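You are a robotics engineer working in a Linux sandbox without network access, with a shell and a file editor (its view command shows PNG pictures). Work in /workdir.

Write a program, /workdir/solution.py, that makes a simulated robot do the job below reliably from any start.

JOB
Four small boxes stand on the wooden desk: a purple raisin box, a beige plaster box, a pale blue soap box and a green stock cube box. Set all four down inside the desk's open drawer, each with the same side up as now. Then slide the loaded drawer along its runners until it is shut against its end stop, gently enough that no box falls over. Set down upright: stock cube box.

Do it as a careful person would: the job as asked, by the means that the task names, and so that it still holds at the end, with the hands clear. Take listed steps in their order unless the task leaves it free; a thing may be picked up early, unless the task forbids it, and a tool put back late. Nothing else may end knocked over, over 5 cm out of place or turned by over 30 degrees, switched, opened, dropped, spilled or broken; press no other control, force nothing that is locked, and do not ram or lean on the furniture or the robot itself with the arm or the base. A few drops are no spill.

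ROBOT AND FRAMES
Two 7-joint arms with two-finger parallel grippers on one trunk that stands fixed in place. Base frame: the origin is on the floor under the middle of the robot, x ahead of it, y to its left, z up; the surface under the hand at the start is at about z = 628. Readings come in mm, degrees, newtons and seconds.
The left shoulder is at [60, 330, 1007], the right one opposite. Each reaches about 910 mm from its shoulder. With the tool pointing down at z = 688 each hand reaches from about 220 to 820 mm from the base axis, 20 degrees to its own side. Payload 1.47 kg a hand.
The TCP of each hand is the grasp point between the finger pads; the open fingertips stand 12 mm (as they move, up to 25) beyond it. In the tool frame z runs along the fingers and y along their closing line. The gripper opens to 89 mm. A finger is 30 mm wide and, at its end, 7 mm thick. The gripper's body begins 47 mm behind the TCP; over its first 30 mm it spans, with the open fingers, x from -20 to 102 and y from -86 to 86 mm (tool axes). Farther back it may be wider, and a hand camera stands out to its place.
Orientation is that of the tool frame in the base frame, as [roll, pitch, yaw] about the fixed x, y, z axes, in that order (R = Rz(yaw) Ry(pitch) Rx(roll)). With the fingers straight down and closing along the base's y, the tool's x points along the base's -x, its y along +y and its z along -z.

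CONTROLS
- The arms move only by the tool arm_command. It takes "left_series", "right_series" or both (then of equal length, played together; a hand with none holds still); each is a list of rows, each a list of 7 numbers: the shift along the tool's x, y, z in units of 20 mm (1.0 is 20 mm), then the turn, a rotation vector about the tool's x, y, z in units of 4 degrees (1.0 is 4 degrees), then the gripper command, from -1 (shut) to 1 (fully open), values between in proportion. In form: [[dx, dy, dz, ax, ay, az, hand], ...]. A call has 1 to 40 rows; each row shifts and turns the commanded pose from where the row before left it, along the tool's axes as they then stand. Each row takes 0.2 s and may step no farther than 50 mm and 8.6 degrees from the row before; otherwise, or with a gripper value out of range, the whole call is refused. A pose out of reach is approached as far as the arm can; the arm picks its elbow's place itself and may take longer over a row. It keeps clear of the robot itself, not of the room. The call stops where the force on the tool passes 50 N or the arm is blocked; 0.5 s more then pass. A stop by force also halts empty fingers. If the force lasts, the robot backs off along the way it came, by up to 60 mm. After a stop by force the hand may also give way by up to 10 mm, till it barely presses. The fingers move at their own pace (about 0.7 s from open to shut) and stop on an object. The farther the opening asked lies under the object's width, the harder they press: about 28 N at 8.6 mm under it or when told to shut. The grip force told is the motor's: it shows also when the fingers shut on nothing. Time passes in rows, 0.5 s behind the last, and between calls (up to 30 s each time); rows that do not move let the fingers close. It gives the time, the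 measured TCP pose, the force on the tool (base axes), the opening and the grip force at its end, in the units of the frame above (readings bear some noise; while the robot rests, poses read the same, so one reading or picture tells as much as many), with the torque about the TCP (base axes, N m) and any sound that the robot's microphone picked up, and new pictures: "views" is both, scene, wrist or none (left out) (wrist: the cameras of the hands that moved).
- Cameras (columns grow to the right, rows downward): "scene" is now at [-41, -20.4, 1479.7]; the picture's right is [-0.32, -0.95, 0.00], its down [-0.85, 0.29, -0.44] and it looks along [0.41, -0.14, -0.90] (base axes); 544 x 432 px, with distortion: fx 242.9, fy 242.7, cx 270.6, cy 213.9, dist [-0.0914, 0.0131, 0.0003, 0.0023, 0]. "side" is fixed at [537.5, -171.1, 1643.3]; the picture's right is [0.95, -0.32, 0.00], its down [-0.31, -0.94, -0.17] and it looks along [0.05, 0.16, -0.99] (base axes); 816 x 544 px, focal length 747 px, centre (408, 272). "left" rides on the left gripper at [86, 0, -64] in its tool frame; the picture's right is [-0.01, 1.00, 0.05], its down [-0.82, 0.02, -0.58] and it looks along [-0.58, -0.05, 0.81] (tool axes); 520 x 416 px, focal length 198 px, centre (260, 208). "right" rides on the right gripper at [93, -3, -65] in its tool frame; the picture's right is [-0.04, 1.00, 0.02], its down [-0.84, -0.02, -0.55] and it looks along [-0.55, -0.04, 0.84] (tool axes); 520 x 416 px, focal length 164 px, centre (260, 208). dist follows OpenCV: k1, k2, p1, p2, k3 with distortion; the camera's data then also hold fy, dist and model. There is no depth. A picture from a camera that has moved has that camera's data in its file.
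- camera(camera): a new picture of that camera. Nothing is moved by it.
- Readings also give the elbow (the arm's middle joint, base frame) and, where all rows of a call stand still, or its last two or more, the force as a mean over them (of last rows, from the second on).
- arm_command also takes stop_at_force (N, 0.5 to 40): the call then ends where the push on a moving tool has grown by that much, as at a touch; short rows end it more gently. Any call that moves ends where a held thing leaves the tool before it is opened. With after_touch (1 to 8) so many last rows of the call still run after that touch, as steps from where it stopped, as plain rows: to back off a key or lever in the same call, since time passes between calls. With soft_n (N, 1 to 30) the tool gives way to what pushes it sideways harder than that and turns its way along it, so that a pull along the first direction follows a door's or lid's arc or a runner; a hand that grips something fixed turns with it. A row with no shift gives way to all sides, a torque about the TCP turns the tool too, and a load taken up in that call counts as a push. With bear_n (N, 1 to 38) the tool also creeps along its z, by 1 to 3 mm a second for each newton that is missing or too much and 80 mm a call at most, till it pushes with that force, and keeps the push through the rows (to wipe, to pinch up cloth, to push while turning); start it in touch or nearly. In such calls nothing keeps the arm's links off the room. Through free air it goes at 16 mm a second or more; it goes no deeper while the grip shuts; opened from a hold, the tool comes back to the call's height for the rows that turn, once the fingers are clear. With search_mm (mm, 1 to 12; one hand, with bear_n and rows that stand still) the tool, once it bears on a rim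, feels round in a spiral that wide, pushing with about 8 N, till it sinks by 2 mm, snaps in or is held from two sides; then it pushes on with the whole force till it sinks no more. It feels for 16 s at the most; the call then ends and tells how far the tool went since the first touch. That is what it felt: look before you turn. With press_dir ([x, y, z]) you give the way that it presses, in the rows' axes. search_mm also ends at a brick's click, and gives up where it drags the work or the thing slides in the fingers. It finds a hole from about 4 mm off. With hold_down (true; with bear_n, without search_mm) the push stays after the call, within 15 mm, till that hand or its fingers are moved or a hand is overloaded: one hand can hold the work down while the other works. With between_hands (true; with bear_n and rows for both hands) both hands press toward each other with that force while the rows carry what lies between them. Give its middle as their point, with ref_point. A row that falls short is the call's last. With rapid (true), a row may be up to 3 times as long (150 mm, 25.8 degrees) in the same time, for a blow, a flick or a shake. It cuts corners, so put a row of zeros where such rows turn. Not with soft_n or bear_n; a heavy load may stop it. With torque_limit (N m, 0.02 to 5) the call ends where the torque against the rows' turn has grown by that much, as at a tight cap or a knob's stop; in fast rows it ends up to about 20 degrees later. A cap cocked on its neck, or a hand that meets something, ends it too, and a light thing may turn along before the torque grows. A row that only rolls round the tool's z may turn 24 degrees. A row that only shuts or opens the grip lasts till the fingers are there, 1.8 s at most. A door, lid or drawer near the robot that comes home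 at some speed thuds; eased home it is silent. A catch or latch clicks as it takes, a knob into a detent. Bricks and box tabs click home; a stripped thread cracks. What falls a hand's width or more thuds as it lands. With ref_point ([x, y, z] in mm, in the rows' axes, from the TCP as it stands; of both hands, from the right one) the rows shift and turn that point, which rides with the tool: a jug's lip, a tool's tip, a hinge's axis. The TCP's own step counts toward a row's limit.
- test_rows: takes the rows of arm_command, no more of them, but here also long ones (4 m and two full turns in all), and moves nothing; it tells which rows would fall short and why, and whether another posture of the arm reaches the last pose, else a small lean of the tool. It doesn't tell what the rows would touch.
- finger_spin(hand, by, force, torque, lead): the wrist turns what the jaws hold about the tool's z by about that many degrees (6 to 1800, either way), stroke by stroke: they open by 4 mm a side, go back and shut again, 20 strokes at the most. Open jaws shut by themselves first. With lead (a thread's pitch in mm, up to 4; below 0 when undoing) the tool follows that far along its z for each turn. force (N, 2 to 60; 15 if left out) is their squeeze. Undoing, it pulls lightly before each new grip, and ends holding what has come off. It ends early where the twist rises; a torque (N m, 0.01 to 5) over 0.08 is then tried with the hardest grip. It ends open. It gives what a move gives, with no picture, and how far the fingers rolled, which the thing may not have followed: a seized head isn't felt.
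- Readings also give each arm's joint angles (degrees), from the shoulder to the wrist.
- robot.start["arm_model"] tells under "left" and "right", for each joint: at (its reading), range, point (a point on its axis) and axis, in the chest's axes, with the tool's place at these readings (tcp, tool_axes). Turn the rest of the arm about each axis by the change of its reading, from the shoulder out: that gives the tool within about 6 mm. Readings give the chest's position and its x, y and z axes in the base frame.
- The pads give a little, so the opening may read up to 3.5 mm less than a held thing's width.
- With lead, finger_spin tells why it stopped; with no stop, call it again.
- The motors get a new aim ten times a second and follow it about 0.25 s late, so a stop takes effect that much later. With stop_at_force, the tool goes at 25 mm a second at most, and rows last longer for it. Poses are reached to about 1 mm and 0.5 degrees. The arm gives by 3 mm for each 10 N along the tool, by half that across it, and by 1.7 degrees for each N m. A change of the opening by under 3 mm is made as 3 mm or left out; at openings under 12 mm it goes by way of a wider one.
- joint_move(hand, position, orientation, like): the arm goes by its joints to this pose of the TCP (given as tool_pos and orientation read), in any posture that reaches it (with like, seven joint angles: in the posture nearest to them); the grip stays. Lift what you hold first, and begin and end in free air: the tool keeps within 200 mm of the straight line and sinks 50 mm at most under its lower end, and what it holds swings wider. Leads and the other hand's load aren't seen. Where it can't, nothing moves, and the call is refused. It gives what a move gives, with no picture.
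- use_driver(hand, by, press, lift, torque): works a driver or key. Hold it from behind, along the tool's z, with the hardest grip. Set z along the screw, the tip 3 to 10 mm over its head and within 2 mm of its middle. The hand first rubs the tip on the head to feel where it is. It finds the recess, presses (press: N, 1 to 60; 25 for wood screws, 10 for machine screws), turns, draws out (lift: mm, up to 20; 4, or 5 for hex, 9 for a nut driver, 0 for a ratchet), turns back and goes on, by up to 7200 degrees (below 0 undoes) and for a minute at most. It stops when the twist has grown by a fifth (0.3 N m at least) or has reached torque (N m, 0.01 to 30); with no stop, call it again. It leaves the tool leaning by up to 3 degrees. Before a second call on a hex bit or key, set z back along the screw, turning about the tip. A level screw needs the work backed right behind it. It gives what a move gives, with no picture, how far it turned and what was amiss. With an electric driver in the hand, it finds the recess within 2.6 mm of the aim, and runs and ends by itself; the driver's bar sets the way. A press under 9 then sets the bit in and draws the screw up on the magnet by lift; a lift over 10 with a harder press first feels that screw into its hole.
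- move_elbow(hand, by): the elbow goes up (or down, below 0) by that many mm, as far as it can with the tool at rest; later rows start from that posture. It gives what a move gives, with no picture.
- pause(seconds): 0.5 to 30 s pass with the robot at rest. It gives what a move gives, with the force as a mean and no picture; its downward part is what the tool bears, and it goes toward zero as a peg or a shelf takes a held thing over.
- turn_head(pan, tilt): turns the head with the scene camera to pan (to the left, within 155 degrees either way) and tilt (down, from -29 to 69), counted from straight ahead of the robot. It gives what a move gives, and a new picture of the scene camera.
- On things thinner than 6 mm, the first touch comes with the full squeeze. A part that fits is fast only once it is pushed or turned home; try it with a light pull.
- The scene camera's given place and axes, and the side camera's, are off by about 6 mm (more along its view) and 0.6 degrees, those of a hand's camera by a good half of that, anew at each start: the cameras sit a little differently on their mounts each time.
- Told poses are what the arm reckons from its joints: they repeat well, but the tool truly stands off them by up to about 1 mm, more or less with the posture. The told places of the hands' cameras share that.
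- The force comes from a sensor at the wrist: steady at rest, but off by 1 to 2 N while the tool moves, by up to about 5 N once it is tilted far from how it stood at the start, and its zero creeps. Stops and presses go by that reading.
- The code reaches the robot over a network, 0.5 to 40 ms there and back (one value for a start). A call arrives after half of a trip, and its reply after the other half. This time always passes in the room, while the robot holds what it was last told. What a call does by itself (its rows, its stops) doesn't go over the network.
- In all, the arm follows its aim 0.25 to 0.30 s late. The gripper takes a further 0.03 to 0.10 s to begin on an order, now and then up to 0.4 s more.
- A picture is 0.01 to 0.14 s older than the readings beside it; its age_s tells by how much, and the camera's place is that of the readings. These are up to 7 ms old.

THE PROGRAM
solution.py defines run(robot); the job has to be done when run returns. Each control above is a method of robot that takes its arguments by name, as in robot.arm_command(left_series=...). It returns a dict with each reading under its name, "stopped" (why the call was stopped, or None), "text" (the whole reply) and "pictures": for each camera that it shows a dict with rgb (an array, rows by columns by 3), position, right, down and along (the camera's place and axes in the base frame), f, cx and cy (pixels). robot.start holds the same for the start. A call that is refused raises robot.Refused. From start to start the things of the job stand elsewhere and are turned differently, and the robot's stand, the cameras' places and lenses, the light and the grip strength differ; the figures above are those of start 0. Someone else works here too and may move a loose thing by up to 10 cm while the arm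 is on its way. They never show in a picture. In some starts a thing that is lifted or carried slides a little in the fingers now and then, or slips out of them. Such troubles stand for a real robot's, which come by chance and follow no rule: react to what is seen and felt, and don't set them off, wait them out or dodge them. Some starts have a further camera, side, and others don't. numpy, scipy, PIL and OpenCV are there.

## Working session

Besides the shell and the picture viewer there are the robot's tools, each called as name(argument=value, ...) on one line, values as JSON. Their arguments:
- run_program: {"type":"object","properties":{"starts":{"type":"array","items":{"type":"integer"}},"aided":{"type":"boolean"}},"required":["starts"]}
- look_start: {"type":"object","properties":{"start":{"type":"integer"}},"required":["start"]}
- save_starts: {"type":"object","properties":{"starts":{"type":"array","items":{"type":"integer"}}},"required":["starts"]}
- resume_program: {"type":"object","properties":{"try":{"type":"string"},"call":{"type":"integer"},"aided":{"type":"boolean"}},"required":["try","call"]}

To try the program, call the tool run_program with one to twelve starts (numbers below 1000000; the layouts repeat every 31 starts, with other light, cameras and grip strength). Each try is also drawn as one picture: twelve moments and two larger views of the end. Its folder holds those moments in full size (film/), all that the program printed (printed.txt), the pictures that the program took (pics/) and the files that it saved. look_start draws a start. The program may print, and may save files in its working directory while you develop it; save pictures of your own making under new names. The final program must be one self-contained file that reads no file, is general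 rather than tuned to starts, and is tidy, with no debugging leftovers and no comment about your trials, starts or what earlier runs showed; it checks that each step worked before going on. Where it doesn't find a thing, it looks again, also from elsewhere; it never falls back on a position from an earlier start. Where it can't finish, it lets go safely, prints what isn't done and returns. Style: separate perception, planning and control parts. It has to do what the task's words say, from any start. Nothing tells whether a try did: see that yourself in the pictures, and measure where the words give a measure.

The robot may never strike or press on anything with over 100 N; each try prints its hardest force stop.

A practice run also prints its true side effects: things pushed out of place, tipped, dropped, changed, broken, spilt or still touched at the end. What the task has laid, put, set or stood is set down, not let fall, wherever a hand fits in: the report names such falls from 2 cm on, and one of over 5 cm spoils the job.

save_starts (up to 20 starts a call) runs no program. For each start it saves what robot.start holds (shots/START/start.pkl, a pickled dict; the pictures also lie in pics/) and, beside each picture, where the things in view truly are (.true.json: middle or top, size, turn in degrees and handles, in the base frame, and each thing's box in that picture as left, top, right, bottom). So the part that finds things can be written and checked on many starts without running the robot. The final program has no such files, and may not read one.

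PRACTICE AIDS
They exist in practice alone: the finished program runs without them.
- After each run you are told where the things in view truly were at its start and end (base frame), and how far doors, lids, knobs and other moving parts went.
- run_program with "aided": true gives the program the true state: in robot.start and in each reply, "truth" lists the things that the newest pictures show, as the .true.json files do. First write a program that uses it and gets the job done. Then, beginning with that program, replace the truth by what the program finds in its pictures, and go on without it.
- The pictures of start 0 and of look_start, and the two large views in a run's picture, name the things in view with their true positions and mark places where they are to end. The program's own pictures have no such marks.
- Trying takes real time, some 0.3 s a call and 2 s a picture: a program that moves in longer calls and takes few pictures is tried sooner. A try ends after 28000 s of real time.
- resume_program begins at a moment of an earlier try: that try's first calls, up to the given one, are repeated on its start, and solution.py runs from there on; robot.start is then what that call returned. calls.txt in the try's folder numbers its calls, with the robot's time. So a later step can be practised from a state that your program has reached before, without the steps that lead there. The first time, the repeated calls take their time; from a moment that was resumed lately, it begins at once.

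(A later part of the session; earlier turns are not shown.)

```bash
cd /workdir && cat src/f_job.py
```

```text
class Motions:
    """Moves one hand at a time along planned ways, and does the steps that touch things."""

    def __init__(self, body, scene):
        self.body, self.scene = body, scene
        self.planner = Planner(body.arms, scene)
        self.hand = None    # the one at work

    def plan(self, as_parked=False):
        """The planner, told where the arms are, or that the working one can make way."""
        planner, now = self.planner, self.body.posture(self.hand)
        planner.working = self.hand
        planner.idle = {hand: self.body.posture(hand) for hand in HANDS}
        if as_parked:
            planner.idle[self.hand] = [*planner.rest_postures(self.hand, now), now][0]
        return planner

    def travel(self, postures, grasp=None):
        """Goes to the first of the postures that has a clear way. Gives its index, or None."""
        body, hand = self.body, self.hand
        balls = (self.planner.laden_balls(grasp, body.gap(hand)) if grasp
                 else body.arms[hand].hand_balls(body.gap(hand)))
        for index, goal in enumerate(postures):
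            for _ in range(3):
                planner, now = self.plan(), body.posture(hand)
                obstacles = planner.everything(hand)
                if planner.room(hand, now[None], balls, obstacles)[0] < -15:
                    say('stuck', hand)  #DEV
                    return None
                path = planner.path(hand, now, goal, balls, obstacles)
                if path is None:
                    say('no path', hand)  #DEV
                    break
                if self._follow(path, grasp):
                    return index
        return None

    def _follow(self, path, grasp):
        """Tells whether the arm kept near enough to the path to go it to the end."""
        body, hand = self.body, self.hand
        for q in path:
            stopped = body.swing(hand, q)
            if grasp:
                self._keep(grasp)
            if stopped:
                raise Trouble(f"the {hand} arm was stopped on its way: {stopped}")
            if np.abs(body.posture(hand) - q).max() > 4 * DEG: say('off', np.degrees(body.posture(hand) - q).round(), q is path[-1])  #DEV
            if np.abs(body.posture(hand) - q).max() > 6 * DEG and q is not path[-1]:
                return False
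        return True

    def park(self):
        now = self.body.posture(self.hand)
        postures = self.plan().rest_postures(self.hand, now)
        parked = any(np.abs(q - now).max() < 4 * DEG for q in postures)
        return parked or self.travel(postures) is not None

    def use(self, hand):
        if hand != self.hand:
            self.park()
            self.hand = hand

    def view(self, eye, xs, ys, z):
        """A view of a level rectangle from near the eye, both in the desk frame, or None."""
        body, desk, hand = self.body, self.scene.desk, self.hand
        targets = desk.to_base(np.array(grid(np.linspace(*xs, 6), np.linspace(*ys, 6), [z])).T)
        postures = self.plan().viewpoints(hand, body.posture(hand), body.first_views[hand],
                                          desk.to_base(eye), targets)
        return None if self.travel(postures[:3]) is None else body.look(hand)

    def _hover(self, hand, box, reach, least_share):
        """Goes above a box and looks at it. Gives the reach, corrected by what was seen."""
        self.use(hand)
        planned = box.pose
        if self.travel([reach.posture]) is None:
            raise Trouble(f"there is no clear way to the {box.name}")
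        self._check(box, least_share)
        correction = box.pose @ inverse(planned)
        return replace(reach, tool=correction @ reach.tool, above=correction @ reach.above)

    def _check(self, box, least_share):
        view = self.body.look(self.hand)
        confirmed = self.scene.confirms(view, box, least_share)
        view.drop_image()
        dev_errors(self.scene, [box])  #DEV
        if not confirmed and least_share > 0:
            self.scene.lost(box)
            raise Trouble(f"the {box.name} does not show where it was expected")

    def _sink(self, goal, speed, force):
        """Goes down to a pose or till it touches, and gives the height that is left."""
        self.body.slide(self.hand, goal, speed, stop_at_force=force)
        return self.body.tool(self.hand)[2, 3] - goal[2, 3]

    def _let_go(self, reach, gap):
        """Opens the fingers this far, and takes them up and away."""
        self.body.set_gap(self.hand, gap)
        self.body.slide(self.hand, np.array([reach.above, reach.standoff]), 70)
        self.body.set_gap(self.hand, FULL_GAP)

    def _keep(self, grasp):
        if not self.body.holds(self.hand):
            raise Trouble(f"the {grasp.box.name} slipped out of the fingers")

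    def grip(self, grasp, least_share):
        body, hand, box = self.body, grasp.hand, grasp.box
        reach = self._hover(hand, box, grasp.reach, least_share)
        try:
            body.set_gap(hand, grasp.gap)
            body.slide(hand, reach.above)
            if self._sink(reach.tool, 25, 6) > 3:
                raise Trouble(f"the fingers met something on their way round the {box.name}")
            self._check(box, least_share - 0.1)
            unloaded = body.force(hand)
            body.squeeze(hand, grasp.width, GRIP_FORCES[box.name])
            say('grip', body.gap(hand), round(grasp.width, 1), body.reading[hand + '_grip_force'], body.force(hand))  #DEV
            jammed = norm((body.force(hand) - unloaded)[:2]) > 8
            if jammed or not body.holds(hand) or body.gap(hand) > grasp.width + 4:
                raise Trouble(f"the fingers did not close on the {box.name} as expected")
        except Trouble:
            self.scene.lost(box)
            self._let_go(reach, grasp.gap)
            raise
        self.scene.taken(box)
        way_out = self.scene.desk.way_out(box)
        if way_out.any():
            body.slide(hand, shift(*way_out) @ body.tool(hand), 25, stop_at_force=10)
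        if box.askew:
            body.slide(hand, shift(*way_out) @ reach.above, 25, stop_at_force=10)

    def _carry(self, grasp, places):
        """Takes the gripped box to above one of the places, and gives that place."""
        body, hand = self.body, self.hand
        self._keep(grasp)
        for place in places:
            way = self.plan().carry(grasp, body.posture(hand), body.tool(hand), place)
            if way is not None:
                stopped = body.slide(hand, way[0], 50) or body.slide(hand, way[1:], 130)
                self._keep(grasp)
                if stopped:
                    raise Trouble(f"the {hand} arm was stopped on its way: {stopped}")
                if (np.abs(body.tool(hand) - way[-1]) < (0.05, 0.05, 0.05, 5)).all():
                    return place
                say('carry fell short')  #DEV
                break
        say('carry by joints')  #DEV
        body.slide(hand, shift(z=45) @ body.tool(hand), 50)
        self._keep(grasp)
        index = self.travel([place.reach.posture for place in places], grasp)
        if index is None:
            raise Trouble(f"there is no clear way for the {grasp.box.name}")
        body.slide(hand, places[index].reach.above)
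        return places[index]

    def put(self, grasp, places):
        """Sets the gripped box down, by touch, at the first of the places that takes it."""
        body, hand, places = self.body, self.hand, places[:8]
        while places:
            place = self._carry(grasp, places)
            dev_held(self, grasp)  #DEV
            over, below = body.tool(hand), shift(z=-8) @ place.reach.tool
            if self._sink(shift(z=14) @ place.reach.tool, 25, 5) < 2:
                left = self._sink(below, 7, 3)
            else:
                self._keep(grasp)
                left = self._sink(below, 7, 6)      # a box that hangs askew is pressed level
            say('set', round(left - 8, 1), body.force(hand), body.gap(hand))  #DEV
            if left < 28 and body.holds(hand):
                self._let_go(place.reach, release_gap(grasp.width))
                self.scene.placed(place.box)
                return self._check(place.box, 0.7)
            body.slide(hand, over, 60)
            self._keep(grasp)
            places.remove(place)
        raise Trouble(f"something is in the way of the {grasp.box.name}")

    def drag(self, drag):
        body, hand = self.body, drag.hand
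        reach = self._hover(hand, drag.box, drag.reach, 0.55)
        body.set_gap(hand, drag.GAP)
        body.slide(hand, reach.above)
        on_top = 1 < self._sink(shift(z=-8) @ reach.tool, 7, 3) < 15
        if on_top:
            now = body.tool(hand)
            body.slide(hand, drag.move @ now, 20, bear_n=5, press_dir=(-now[2, :3]).tolist())
        body.slide(hand, shift(z=45) @ body.tool(hand), 60)
        body.set_gap(hand, FULL_GAP)
        if not on_top:
            raise Trouble(f"the fingertips did not land on the {drag.box.name}")

    def face_drawer(self):
        """Takes a shut hand to before the drawer's face, and gives the stroke that begins there."""
        options = self.plan(as_parked=True).best_strokes(self.body.posture(self.hand))
        for hand, strokes in options.items():
            self.use(hand)
            self.body.set_gap(hand, 0)
            index = self.travel([stroke.posture for stroke in strokes[:30]])
            if index is not None:
                say('stroke', strokes[index].hand, strokes[index].until, round(strokes[index].cost, 1), strokes[index].touch[:3, 2:].T.round(1).ravel())  #DEV
                return strokes[index]
        raise Trouble("there is no clear way to the drawer's face")

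    def push(self, stroke):
        """Does a stroke, and tells whether the drawer's end stop was felt."""
        body, hand, desk = self.body, stroke.hand, self.scene.desk
        inward = desk.frame[:3, 0]

        def opening():
            return (stroke.tool(desk, 0) - body.tool(hand))[:3, 3] @ inward

        def pressure():
            return (unloaded - body.force(hand)) @ inward

        body.slide(hand, stroke.tool(desk, desk.opening + stroke.LEAD), 40)
        unloaded, at_stop = body.force(hand), False
        body.slide(hand, stroke.tool(desk, desk.opening - 8), 15, stop_at_force=40)
        body.slide(hand, stroke.tool(desk, max(stroke.until, 15)), 25,
                   stop_at_force=float(np.clip(45 - pressure(), 8, 25)))
        enough = min(max(pressure(), 0) + 12, 46)
        say('pushed', round(opening(), 1), round(pressure(), 1))  #DEV
        for _ in range(0 if stroke.until else 4):
            before = opening()
            stopped = body.slide(hand, stroke.tool(desk, before - 28), 4,
                                 stop_at_force=float(np.clip(enough - pressure(), 4, 40)))
            say('end', round(opening(), 1), round(pressure(), 1), bool(stopped), 'heard' in body.reading['text'])  #DEV
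            if before - opening() < 1.5 or opening() < -15:
                at_stop = bool(stopped) and abs(opening()) < 15
                break
        self.scene.drawer_moved(0.0 if at_stop else opening())
        body.slide(hand, stroke.tool(desk, opening() + 40), 40)
        return at_stop


# ======================================================================================
# The job
# ======================================================================================

class Job:
    # In the desk frame: where to look from, and the x range, y range and height to look at.
    SURVEY = [((50, 150, 340), (-200, 330), (-100, 300), 0),
              ((-120, 30, 300), (-300, 50), (-230, 230), -40),
              ((270, 170, 300), (0, 350), (-100, 290), 0)]
    FRONT_VIEW = ((-220, 30, 160), (-120, 50), (-230, 230), -40)
    ELSEWHERE = np.array([(0, 0, 0), (-70, 60, -50), (20, -90, 40), (-60, -40, 90)])

    def __init__(self, robot):
        self.body, self.scene = Body(robot), Scene()
        self.motions = Motions(self.body, self.scene)
        self.hands = self.motions.planner.hands
        self.approaches, self.drags = Counter(), Counter()     # so far, for each box
        self.dead_ends, self.shut = 0, False

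    def run(self):
        self.find_desk()
        self.choose_hands()
        self.load_drawer()
        self.shut_drawer()

    def find_desk(self):
        views = list(self.body.first_views.values())
        for pans, least_score in (((), 1.6), ((0, 35, -35), 1.5), ((80, -80), 1.25)):
            views += [self.body.look_around(pan, 55) for pan in pans]
            if self.scene.locate_desk(views) > least_score:
                dev_errors(self.scene, [])  #DEV
                return
        raise Trouble("the desk with the open drawer was not found")

    def choose_hands(self):
        """Parks the farther arm, and leaves the nearer one at work."""
        body, desk, motions = self.body, self.scene.desk, self.motions
        middle, furniture = desk.to_base([60, 100, 0]), Obstacles(desk.keep_out())
        for hand in sorted(HANDS, key=lambda h: norm(body.arms[h].shoulder - middle)):
            balls = body.arms[hand].hand_balls(FULL_GAP)
            if motions.planner.room(hand, body.posture(hand)[None], balls, furniture)[0] > 0:
                motions.hand = hand
                if not self.hands or motions.park():
                    self.hands.append(hand)
        if not self.hands:
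            raise Trouble("neither arm has room to move")
        motions.hand = self.hands[0]

    def survey(self, spot=None):
        """Looks the desk and the drawer over, again from elsewhere while a box is missing.

        A spot where a box was lost, or showed only doubtfully, is also looked at from close by.
        """
        for round_, offset in enumerate(self.ELSEWHERE):
            sights = [(eye + offset, *sight) for eye, *sight in self.SURVEY]
            if round_ and self.scene.doubtful:
                spot = self.scene.desk.beneath(self.scene.doubtful[0].middle)
            if spot is not None:
                x, y, z = spot
                eyes = level_pose(*spot, round_ + np.arange(3) * 120 * DEG) @ shift(140, 0, 215)
                sights += [(eye[:3, 3], (x - 110, x + 110), (y - 110, y + 110), z) for eye in eyes]
            views = [view for sight in sights if (view := self.motions.view(*sight))]
            if len(views) > 1:
                self.scene.survey(views, 0.73 - 0.07 * round_)
                dev_errors(self.scene, self.scene.boxes.values())  #DEV
                for view in views:
                    view.drop_image()
                if not self.scene.missing():
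                    return
            elif len(self.hands) > 1:
                self.motions.use(other(self.motions.hand))

    def load_drawer(self):
        """Stores box after box, till a survey shows them all in the drawer."""
        scene, spot = self.scene, None
        for _ in range(14):
            try:
                self.survey(spot if scene.missing() else None)
                self.leave_wedged()
                if not scene.waiting() or self.dead_ends > 2:
                    break
                for _ in range(8):
                    if not (scene.waiting() and self.store_one()):
                        break
            except Trouble as trouble:
                print(f"Looking again, as {trouble}.")
                say('TROUBLE', trouble)  #DEV
                spot = scene.desk.beneath(self.body.tool(self.motions.hand)[:3, 3])
                self.free_hand()
        if scene.missing() or not all(map(scene.desk.shuts_over, scene.boxes.values())):
            raise Trouble("not all boxes could be stored")

    def leave_wedged(self):
        """A box that fell into the drawer right side up stays there, unless it is easy to grip."""
        scene, planner = self.scene, self.motions.plan(as_parked=True)
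        for box in filter(scene.lies_right, scene.waiting()):
            grasps = planner.grasps(box, scene.neighbours(box))
            if not grasps or grasps[0].reach.cost > 4:
                print(f"The {box.name} is left where it lies in the drawer.")
                scene.placed(box)

    def store_one(self):
        """Stores the easiest box, or else prepares one. Tells whether the scene is still known."""
        planner = self.motions.plan(as_parked=True)
        order = planner.pick_order()
        cost = order[0][0].reach.cost if order else np.inf
        for box in self.scene.waiting() if cost > 7 else ():
            if box.rolls_needed or box.askew or self.scene.desk.holds(box):
                regrasp = not order and planner.regrasp(box)
                if regrasp:
                    say('regrasp')  #DEV
                    self.move_box(*regrasp)
                    return True
            elif self.drags[box.name] < 2:
                for hand in self.hands:
                    drag = planner.drag(hand, box, min(cost - 3, 8))
                    if drag:
                        say('drag', box.name, hand, round(cost, 1), drag.move[:3, 3], drag.reach.tool[:3, 2])  #DEV
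                        self.drags[box.name] += 1
                        self.motions.drag(drag)
                        return False
        if not order:
            self.dead_ends += 1
            if self.dead_ends == 2:
                self.scene.set_down.clear()     # so the drawer is packed anew
            raise Trouble("no box can be gripped and given a place")
        self.move_box(order[0][0], planner.arrange(order + planner.stand_ins(order)))
        return True

    def move_box(self, grasp, places):
        """Where close looks keep doubting a box that surveys find, they are trusted less."""
        name = grasp.box.name
        say('plan', grasp.box.name, grasp.hand, 'cost %.1f tilt %.0f gap %.0f' % (grasp.reach.cost, np.degrees(np.arccos(-grasp.reach.tool[2, 2].clip(-1, 1))), grasp.gap), 'rolls' * bool(grasp.box.rolls_needed))  #DEV
        self.approaches[name] += 1
        self.motions.grip(grasp, 0.95 - 0.25 * self.approaches[name])
        self.approaches[name] = 0
        self.motions.put(grasp, places)

    def free_hand(self):
        """Opens the working hand; what it still holds is first lowered onto what lies beneath."""
        body, hand = self.body, self.motions.hand
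        if body.holds(hand):
            now = body.tool(hand)
            if not body.slide(hand, shift(z=-250) @ now, 25, stop_at_force=5):
                raise Trouble("there is nothing beneath the box to set it on")
            body.set_gap(hand, release_gap(body.gap(hand)))
            body.slide(hand, now, 60)
        body.set_gap(hand, FULL_GAP)

    def shut_drawer(self):
        body, scene, motions = self.body, self.scene, self.motions
        for offset in self.ELSEWHERE:
            at_stop = motions.push(motions.face_drawer())
            body.set_gap(motions.hand, FULL_GAP)
            eye, *sight = self.FRONT_VIEW
            view = motions.view(eye + offset / 3, *sight) or body.look("scene")
            scene.measure_opening(view)
            say('opening seen', scene.desk.opening, at_stop)  #DEV
            if at_stop and scene.desk.opening < 40:
                self.shut = True
                return
        raise Trouble("the drawer does not come to its end stop")

    def withdraw(self):
        if self.hands:
            self.free_hand()
            self.motions.park()

    def left_to_do(self):
        stored = [box.name for box in self.scene.stored()]
        steps = [f"the {name} is not right side up in the drawer"
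                 for name in BOX_SIZES if name not in stored]
        return steps + ([] if self.shut else ["the drawer is not shut"])


def run(robot):
    job = Job(robot)
    dev_begin(job)  #DEV
    for step in (job.run, job.withdraw):
        try:
            step()
        except Trouble as trouble:
            print(f"Giving up, as {trouble}.")
    left = job.left_to_do()
    print(f"Not done: {'; '.join(left)}." if left else "All four boxes are in the shut drawer.")
```

run_program(starts=[403,404,405,406,407,408,409,410,411,412,413,414])

```text
start 403: the program ran to its end; ended at 297 s after 146 calls; force stops 0; side effects: none; picture: runs/029_start403/film.png
truly, at the start (base frame, mm): box of raisins middle [647.0, 32.0, 747.0], turned -92.0 degrees; inside of the left desk drawer top [496.0, -175.0, 628.0], turned -86.0 degrees; box of plasters middle [781.0, -110.0, 748.0], turned -161.0 degrees; soap box middle [639.0, -171.0, 751.0], turned 4.0 degrees; stock cube box middle [704.0, 24.0, 761.0], turned -81.0 degrees; left desk drawer middle [488.0, -175.0, 643.0], slid to 278.0 (shut 0.0, open 300.0); speaker middle [725.0, -245.0, 831.0], turned -78.0 degrees; storage box lid middle [754.0, -439.0, 892.0], turned -86.0 degrees; storage box middle [754.0, -439.0, 811.0], turned -86.0 degrees
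truly, at the end (base frame, mm): box of raisins middle [759.0, -290.0, 639.0], turned -176.0 degrees; box of plasters middle [722.0, -31.0, 640.0], turned -86.0 degrees; soap box middle [719.0, -149.0, 643.0], turned 95.0 degrees; stock cube box middle [681.0, -242.0, 653.0], turned -176.0 degrees; left desk drawer middle [765.0, -155.0, 643.0], slid to -0.0 (shut 0.0, open 300.0)
truly, parts that move: left desk drawer slides from 0 (shut) to 300 (open) mm: 278 at the start, -0 to 278 on the way, -0 at the end; right desk drawer slides from 0 (shut) to 300 (open) mm: -0 at the start, -0 to -0 on the way, -0 at the end
All four boxes are in the shut drawer.

start 404: the program ran to its end; ended at 259 s after 129 calls; force stops 0; side effects: none; picture: runs/029_start404/film.png
truly, at the start (base frame, mm): box of raisins middle [628.0, 657.0, 746.0], turned 7.0 degrees; inside of the left desk drawer top [503.0, 347.0, 627.0], turned -50.0 degrees; box of plasters middle [730.0, 604.0, 747.0], turned 45.0 degrees; soap box middle [618.0, 472.0, 750.0], turned 44.0 degrees; stock cube box middle [533.0, 646.0, 760.0], turned 101.0 degrees; left desk drawer middle [497.0, 341.0, 642.0], slid to 274.8 (shut 0.0, open 300.0); speaker middle [728.0, 427.0, 830.0], turned -37.0 degrees
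truly, at the end (base frame, mm): box of raisins middle [638.0, 465.0, 638.0], turned 40.0 degrees; box of plasters middle [753.0, 391.0, 639.0], turned -50.0 degrees; soap box middle [631.0, 574.0, 642.0], turned 129.0 degrees; stock cube box middle [722.0, 530.0, 652.0], turned 39.0 degrees; left desk drawer middle [708.0, 518.0, 642.0], slid to -0.0 (shut 0.0, open 300.0)
truly, parts that move: left desk drawer slides from 0 (shut) to 300 (open) mm: 274.8 at the start, -0 to 274.8 on the way, -0 at the end
All four boxes are in the shut drawer.

start 405: the program ran to its end; ended at 315 s after 155 calls; force stops 0; side effects: none; picture: runs/029_start405/film.png
truly, at the start (base frame, mm): box of raisins middle [598.0, 6.0, 751.0], turned 179.0 degrees; inside of the left desk drawer top [525.0, -155.0, 632.0], turned -88.0 degrees; box of plasters middle [739.0, -54.0, 753.0], turned -177.0 degrees; soap box middle [601.0, -160.0, 755.0], turned 2.0 degrees; stock cube box middle [728.0, 56.0, 765.0], turned -148.0 degrees; left desk drawer middle [517.0, -155.0, 647.0], slid to 211.2 (shut 0.0, open 300.0); speaker middle [684.0, -240.0, 835.0], turned -83.0 degrees; storage box lid middle [704.0, -432.0, 896.0], turned -88.0 degrees
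truly, at the end (base frame, mm): box of raisins middle [663.0, -277.0, 643.0], turned 61.0 degrees; box of plasters middle [653.0, -99.0, 645.0], turned 1.0 degrees; soap box middle [652.0, -193.0, 647.0], turned 1.0 degrees; stock cube box middle [664.0, -16.0, 657.0], turned -178.0 degrees; left desk drawer middle [728.0, -149.0, 647.0], slid to -0.0 (shut 0.0, open 300.0)
truly, parts that move: left desk drawer slides from 0 (shut) to 300 (open) mm: 211.2 at the start, -0 to 211.2 on the way, -0 at the end; right desk drawer slides from 0 (shut) to 300 (open) mm: -0 at the start, -0 to -0 on the way, -0 at the end
Looking again, as the raisin box does not show where it was expected.
All four boxes are in the shut drawer.

start 406: the program ran to its end; ended at 267 s after 134 calls; force stops 0; side effects: none; picture: runs/029_start406/film.png
truly, at the start (base frame, mm): box of raisins middle [578.0, -454.0, 758.0], turned 114.0 degrees; inside of the left desk drawer top [475.0, -692.0, 639.0], turned -85.0 degrees; box of plasters middle [763.0, -591.0, 759.0], turned -38.0 degrees; soap box middle [570.0, -608.0, 762.0], turned 57.0 degrees; stock cube box middle [734.0, -447.0, 772.0], turned -117.0 degrees; left desk drawer middle [466.0, -693.0, 654.0], slid to 229.1 (shut 0.0, open 300.0); living room door lever middle [642.0, 283.0, 1028.0], turned to -0.0 degrees (shut 0.0, open 40.0); speaker middle [654.0, -765.0, 842.0], turned -83.0 degrees
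truly, at the end (base frame, mm): box of raisins middle [650.0, -826.0, 650.0], turned 95.0 degrees; box of plasters middle [612.0, -569.0, 651.0], turned -175.0 degrees; soap box middle [667.0, -726.0, 654.0], turned -145.0 degrees; stock cube box middle [606.0, -663.0, 664.0], turned 5.0 degrees; left desk drawer middle [694.0, -671.0, 654.0], slid to -0.0 (shut 0.0, open 300.0); living room door middle [591.0, 557.0, 1006.0], turned to 95.0 degrees (shut 0.0, open 100.0); living room door lever middle [642.0, 283.0, 1028.0], turned to -0.0 degrees (shut 0.0, open 40.0)
truly, parts that move: left desk drawer slides from 0 (shut) to 300 (open) mm: 229.1 at the start, -0 to 229.1 on the way, -0 at the end; living room door lever turns from 0 (shut) to 40 (open) degrees: -0 at the start, -0 to -0 on the way, -0 at the end; living room door turns from 0 (shut) to 100 (open) degrees: 95 at the start, 95 to 95 on the way, 95 at the end; right desk drawer slides from 0 (shut) to 300 (open) mm: -0 at the start, -0 to -0 on the way, -0 at the end
All four boxes are in the shut drawer.

start 407: the program ran to its end; ended at 430 s after 218 calls; force stops 0; side effects: none; picture: runs/029_start407/film.png
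truly, at the start (base frame, mm): box of raisins middle [416.0, 700.0, 748.0], turned -110.0 degrees; inside of the left desk drawer top [514.0, 432.0, 630.0], turned -38.0 degrees; box of plasters middle [477.0, 629.0, 750.0], turned 54.0 degrees; soap box middle [601.0, 531.0, 752.0], turned 52.0 degrees; stock cube box middle [563.0, 747.0, 762.0], turned 170.0 degrees; left desk drawer middle [509.0, 425.0, 644.0], slid to 267.0 (shut 0.0, open 300.0); speaker middle [713.0, 544.0, 832.0], turned -30.0 degrees
truly, at the end (base frame, mm): box of raisins middle [586.0, 601.0, 640.0], turned -129.0 degrees; box of plasters middle [670.0, 550.0, 642.0], turned 52.0 degrees; soap box middle [571.0, 729.0, 644.0], turned -68.0 degrees; stock cube box middle [760.0, 524.0, 654.0], turned 142.0 degrees; left desk drawer middle [674.0, 635.0, 644.0], slid to -0.0 (shut 0.0, open 300.0)
truly, parts that move: left desk drawer slides from 0 (shut) to 300 (open) mm: 267 at the start, -0 to 267 on the way, -0 at the end; right desk drawer slides from 0 (shut) to 300 (open) mm: -0 at the start, -0 to -0 on the way, -0 at the end
Looking again, as the stock cube box does not show where it was expected.
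Looking again, as the soap box slipped out of the fingers.
Looking again, as the soap box does not show where it was expected.
All four boxes are in the shut drawer.

start 408: the program ran to its end; ended at 252 s after 128 calls; force stops 0; side effects: none; picture: runs/029_start408/film.png
truly, at the start (base frame, mm): box of raisins middle [662.0, -69.0, 758.0], turned 25.0 degrees; inside of the left desk drawer top [683.0, -393.0, 639.0], turned -48.0 degrees; box of plasters middle [693.0, -213.0, 760.0], turned -140.0 degrees; soap box middle [765.0, -287.0, 762.0], turned 41.0 degrees; stock cube box middle [839.0, -145.0, 772.0], turned 66.0 degrees; left desk drawer middle [677.0, -399.0, 654.0], slid to 266.6 (shut 0.0, open 300.0)
truly, at the end (base frame, mm): box of raisins middle [747.0, -215.0, 650.0], turned 42.0 degrees; box of plasters middle [831.0, -269.0, 652.0], turned -138.0 degrees; soap box middle [951.0, -293.0, 654.0], turned 42.0 degrees; stock cube box middle [786.0, -148.0, 664.0], turned 132.0 degrees; left desk drawer middle [875.0, -220.0, 654.0], slid to -0.0 (shut 0.0, open 300.0); living room door lever middle [265.0, 516.0, 1028.0], turned to -0.0 degrees (shut 0.0, open 40.0)
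truly, parts that move: left desk drawer slides from 0 (shut) to 300 (open) mm: 266.6 at the start, -0 to 266.6 on the way, -0 at the end; right desk drawer slides from 0 (shut) to 300 (open) mm: -0 at the start, -0 to -0 on the way, -0 at the end; living room door lever turns from 0 (shut) to 40 (open) degrees: -0 at the start, -0 to -0 on the way, -0 at the end
All four boxes are in the shut drawer.

start 409: the program ran to its end; ended at 264 s after 129 calls; force stops 0; side effects: none; picture: runs/029_start409/film.png
truly, at the start (base frame, mm): box of raisins middle [741.0, -509.0, 757.0], turned -173.0 degrees; inside of the left desk drawer top [454.0, -732.0, 638.0], turned -85.0 degrees; box of plasters middle [758.0, -667.0, 759.0], turned 172.0 degrees; soap box middle [595.0, -628.0, 761.0], turned 26.0 degrees; stock cube box middle [610.0, -507.0, 771.0], turned -48.0 degrees; left desk drawer middle [446.0, -733.0, 653.0], slid to 224.2 (shut 0.0, open 300.0); living room door lever middle [633.0, 240.0, 1027.0], turned to -0.0 degrees (shut 0.0, open 40.0); speaker middle [637.0, -800.0, 841.0], turned -98.0 degrees
truly, at the end (base frame, mm): box of raisins middle [614.0, -865.0, 649.0], turned 65.0 degrees; box of plasters middle [621.0, -674.0, 651.0], turned 139.0 degrees; soap box middle [632.0, -780.0, 653.0], turned -26.0 degrees; stock cube box middle [618.0, -578.0, 663.0], turned -176.0 degrees; left desk drawer middle [669.0, -715.0, 653.0], slid to -0.0 (shut 0.0, open 300.0); living room door middle [587.0, 515.0, 1005.0], turned to 95.0 degrees (shut 0.0, open 100.0); living room door lever middle [633.0, 240.0, 1027.0], turned to -0.0 degrees (shut 0.0, open 40.0)
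truly, parts that move: left desk drawer slides from 0 (shut) to 300 (open) mm: 224.2 at the start, -0 to 224.2 on the way, -0 at the end; living room door lever turns from 0 (shut) to 40 (open) degrees: -0 at the start, -0 to -0 on the way, -0 at the end; living room door turns from 0 (shut) to 100 (open) degrees: 95 at the start, 95 to 95 on the way, 95 at the end; right desk drawer slides from 0 (shut) to 300 (open) mm: -0 at the start, -0 to -0 on the way, -0 at the end
All four boxes are in the shut drawer.

start 410: the program ran to its end; ended at 315 s after 157 calls; force stops 0; side effects: none; picture: runs/029_start410/film.png
truly, at the start (base frame, mm): box of raisins middle [479.0, 786.0, 747.0], turned -63.0 degrees; inside of the left desk drawer top [489.0, 455.0, 628.0], turned -42.0 degrees; box of plasters middle [654.0, 703.0, 748.0], turned -38.0 degrees; soap box middle [557.0, 520.0, 751.0], turned 48.0 degrees; stock cube box middle [462.0, 658.0, 761.0], turned 40.0 degrees; left desk drawer middle [484.0, 448.0, 643.0], slid to 228.8 (shut 0.0, open 300.0); speaker middle [673.0, 523.0, 831.0], turned -41.0 degrees; storage box lid middle [825.0, 408.0, 892.0], turned -42.0 degrees; storage box middle [825.0, 408.0, 811.0], turned -42.0 degrees
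truly, at the end (base frame, mm): box of raisins middle [496.0, 670.0, 639.0], turned -27.0 degrees; box of plasters middle [625.0, 584.0, 640.0], turned -102.0 degrees; soap box middle [669.0, 480.0, 643.0], turned 48.0 degrees; stock cube box middle [565.0, 638.0, 653.0], turned -132.0 degrees; left desk drawer middle [636.0, 619.0, 643.0], slid to -0.0 (shut 0.0, open 300.0)
truly, parts that move: left desk drawer slides from 0 (shut) to 300 (open) mm: 228.8 at the start, -0 to 228.8 on the way, -0 at the end
Looking again, as the raisin box does not show where it was expected.
All four boxes are in the shut drawer.

start 411: the program ran to its end; ended at 415 s after 216 calls; force stops 0; side effects: none; picture: runs/029_start411/film.png
truly, at the start (base frame, mm): box of raisins middle [751.0, 150.0, 759.0], turned 88.0 degrees; inside of the left desk drawer top [783.0, -216.0, 640.0], turned -38.0 degrees; box of plasters middle [712.0, -119.0, 761.0], turned -27.0 degrees; soap box middle [829.0, -170.0, 763.0], turned 52.0 degrees; stock cube box middle [817.0, 37.0, 773.0], turned 163.0 degrees; left desk drawer middle [778.0, -223.0, 655.0], slid to 200.0 (shut 0.0, open 300.0)
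truly, at the end (base frame, mm): box of raisins middle [836.0, -118.0, 651.0], turned 82.0 degrees; box of plasters middle [771.0, -68.0, 653.0], turned -129.0 degrees; soap box middle [908.0, -160.0, 655.0], turned 51.0 degrees; stock cube box middle [986.0, -206.0, 665.0], turned -159.0 degrees; left desk drawer middle [902.0, -66.0, 655.0], slid to -0.0 (shut 0.0, open 300.0)
truly, parts that move: left desk drawer slides from 0 (shut) to 300 (open) mm: 200 at the start, -0 to 200 on the way, -0 at the end; right desk drawer slides from 0 (shut) to 300 (open) mm: -0 at the start, -0 to -0 on the way, -0 at the end
Looking again, as the stock cube box slipped out of the fingers.
Looking again, as the raisin box slipped out of the fingers.
All four boxes are in the shut drawer.

start 412: the program ran to its end; ended at 327 s after 165 calls; force stops 0; side effects: none; picture: runs/029_start412/film.png
truly, at the start (base frame, mm): box of raisins middle [425.0, -559.0, 756.0], turned 103.0 degrees; inside of the left desk drawer top [365.0, -747.0, 637.0], turned -93.0 degrees; box of plasters middle [665.0, -704.0, 758.0], turned 165.0 degrees; soap box middle [500.0, -668.0, 760.0], turned 91.0 degrees; stock cube box middle [602.0, -561.0, 770.0], turned 106.0 degrees; left desk drawer middle [356.0, -747.0, 652.0], slid to 206.3 (shut 0.0, open 300.0); speaker middle [514.0, -828.0, 810.0], turned -88.0 degrees
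truly, at the end (base frame, mm): box of raisins middle [500.0, -595.0, 648.0], turned 87.0 degrees; box of plasters middle [495.0, -697.0, 650.0], turned -3.0 degrees; soap box middle [494.0, -889.0, 652.0], turned -138.0 degrees; stock cube box middle [479.0, -790.0, 662.0], turned -3.0 degrees; left desk drawer middle [563.0, -757.0, 652.0], slid to -0.0 (shut 0.0, open 300.0); living room door middle [635.0, 474.0, 1004.0], turned to 95.0 degrees (shut 0.0, open 100.0)
truly, parts that move: left desk drawer slides from 0 (shut) to 300 (open) mm: 206.3 at the start, -0 to 206.3 on the way, -0 at the end; living room door turns from 0 (shut) to 100 (open) degrees: 95 at the start, 95 to 95 on the way, 95 at the end; right desk drawer slides from 0 (shut) to 300 (open) mm: -0 at the start, -0 to -0 on the way, -0 at the end
Looking again, as the raisin box does not show where it was expected.
All four boxes are in the shut drawer.

start 413: the program ran to its end; ended at 326 s after 169 calls; force stops 0; side effects: none; picture: runs/029_start413/film.png
truly, at the start (base frame, mm): box of raisins middle [806.0, -34.0, 750.0], turned 115.0 degrees; inside of the left desk drawer top [486.0, -90.0, 631.0], turned -89.0 degrees; box of plasters middle [637.0, 141.0, 752.0], turned -169.0 degrees; soap box middle [677.0, -25.0, 754.0], turned 86.0 degrees; stock cube box middle [767.0, 66.0, 764.0], turned 140.0 degrees; left desk drawer middle [478.0, -90.0, 646.0], slid to 294.1 (shut 0.0, open 300.0); speaker middle [717.0, -164.0, 834.0], turned -104.0 degrees; storage box lid middle [745.0, -367.0, 895.0], turned -89.0 degrees
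truly, at the end (base frame, mm): box of raisins middle [689.0, -98.0, 642.0], turned 1.0 degrees; box of plasters middle [796.0, -41.0, 644.0], turned -179.0 degrees; soap box middle [780.0, -155.0, 646.0], turned 91.0 degrees; stock cube box middle [768.0, 48.0, 656.0], turned 91.0 degrees; left desk drawer middle [772.0, -85.0, 646.0], slid to -0.0 (shut 0.0, open 300.0)
truly, parts that move: left desk drawer slides from 0 (shut) to 300 (open) mm: 294.1 at the start, -0 to 294.1 on the way, -0 at the end
Looking again, as the fingers met something on their way round the plaster box.
All four boxes are in the shut drawer.

start 414: the program ran to its end; ended at 311 s after 146 calls; force stops 0; side effects: none; picture: runs/029_start414/film.png
truly, at the start (base frame, mm): box of raisins middle [565.0, 637.0, 760.0], turned -106.0 degrees; inside of the left desk drawer top [742.0, 313.0, 641.0], turned -4.0 degrees; box of plasters middle [678.0, 406.0, 761.0], turned 87.0 degrees; soap box middle [756.0, 403.0, 764.0], turned 86.0 degrees; stock cube box middle [610.0, 533.0, 774.0], turned 37.0 degrees; left desk drawer middle [741.0, 304.0, 656.0], slid to 226.3 (shut 0.0, open 300.0)
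truly, at the end (base frame, mm): box of raisins middle [636.0, 438.0, 652.0], turned -94.0 degrees; box of plasters middle [733.0, 498.0, 653.0], turned 86.0 degrees; soap box middle [839.0, 456.0, 656.0], turned 11.0 degrees; stock cube box middle [612.0, 522.0, 666.0], turned -125.0 degrees; left desk drawer middle [759.0, 530.0, 656.0], slid to -0.0 (shut 0.0, open 300.0)
truly, parts that move: left desk drawer slides from 0 (shut) to 300 (open) mm: 226.3 at the start, -0 to 226.3 on the way, -0 at the end
Looking again, as the raisin box does not show where it was expected.
All four boxes are in the shut drawer.
```

```bash
cd /workdir && cat t42.py && python t42.py 029 && ls runs/029_start407/pics | wc -l && cat runs/029_start407/printed.txt && cat runs/029_start411/printed.txt
```

```text
from dev import *
M=[]
for f in sorted(glob.glob(f'runs/{sys.argv[1]}_*')):
    n=int(f.split('start')[1]); d=true_desk(truth(n%31))
    ps=[p for p in sorted(glob.glob(f+'/pics/*.json')) if 'left' in p or 'right' in p][-7:]
    J=[json.load(open(p)) for p in ps]
    k=min(range(len(ps)),key=lambda i:norm(d.local(np.array(J[i]['position']))-(-120,30,300)))
    im=cv2.imread(ps[k][:-4]+'png'); j=J[k]; l=(d.to_base([-90,0,-100])-j['position'])@np.c_[j['right'],j['down'],j['along']]
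    c=l[:2]/l[2]*j['f']+(260,208); l2=(d.to_base([-90,-100,-100])-j['position'])@np.c_[j['right'],j['down'],j['along']]; c2=l2[:2]/l2[2]*j['f']+(260,208)
    A=cv2.getRotationMatrix2D(tuple(c),np.degrees(np.arctan2(*(c2-c)[::-1])),88/norm(c2-c)); A[:,2]+=(220,130)-c
    im=cv2.warpAffine(im,A,(440,260),flags=cv2.INTER_CUBIC); cv2.putText(im,str(n),(4,18),0,.6,(0,255,255),2); M.append(im)
cv2.imwrite('v/a.png',mont(M,3))
90
Looking again, as the stock cube box does not show where it was expected.
Looking again, as the soap box slipped out of the fingers.
Looking again, as the soap box does not show where it was expected.
All four boxes are in the shut drawer.
Looking again, as the stock cube box slipped out of the fingers.
Looking again, as the raisin box slipped out of the fingers.
All four boxes are in the shut drawer.
```

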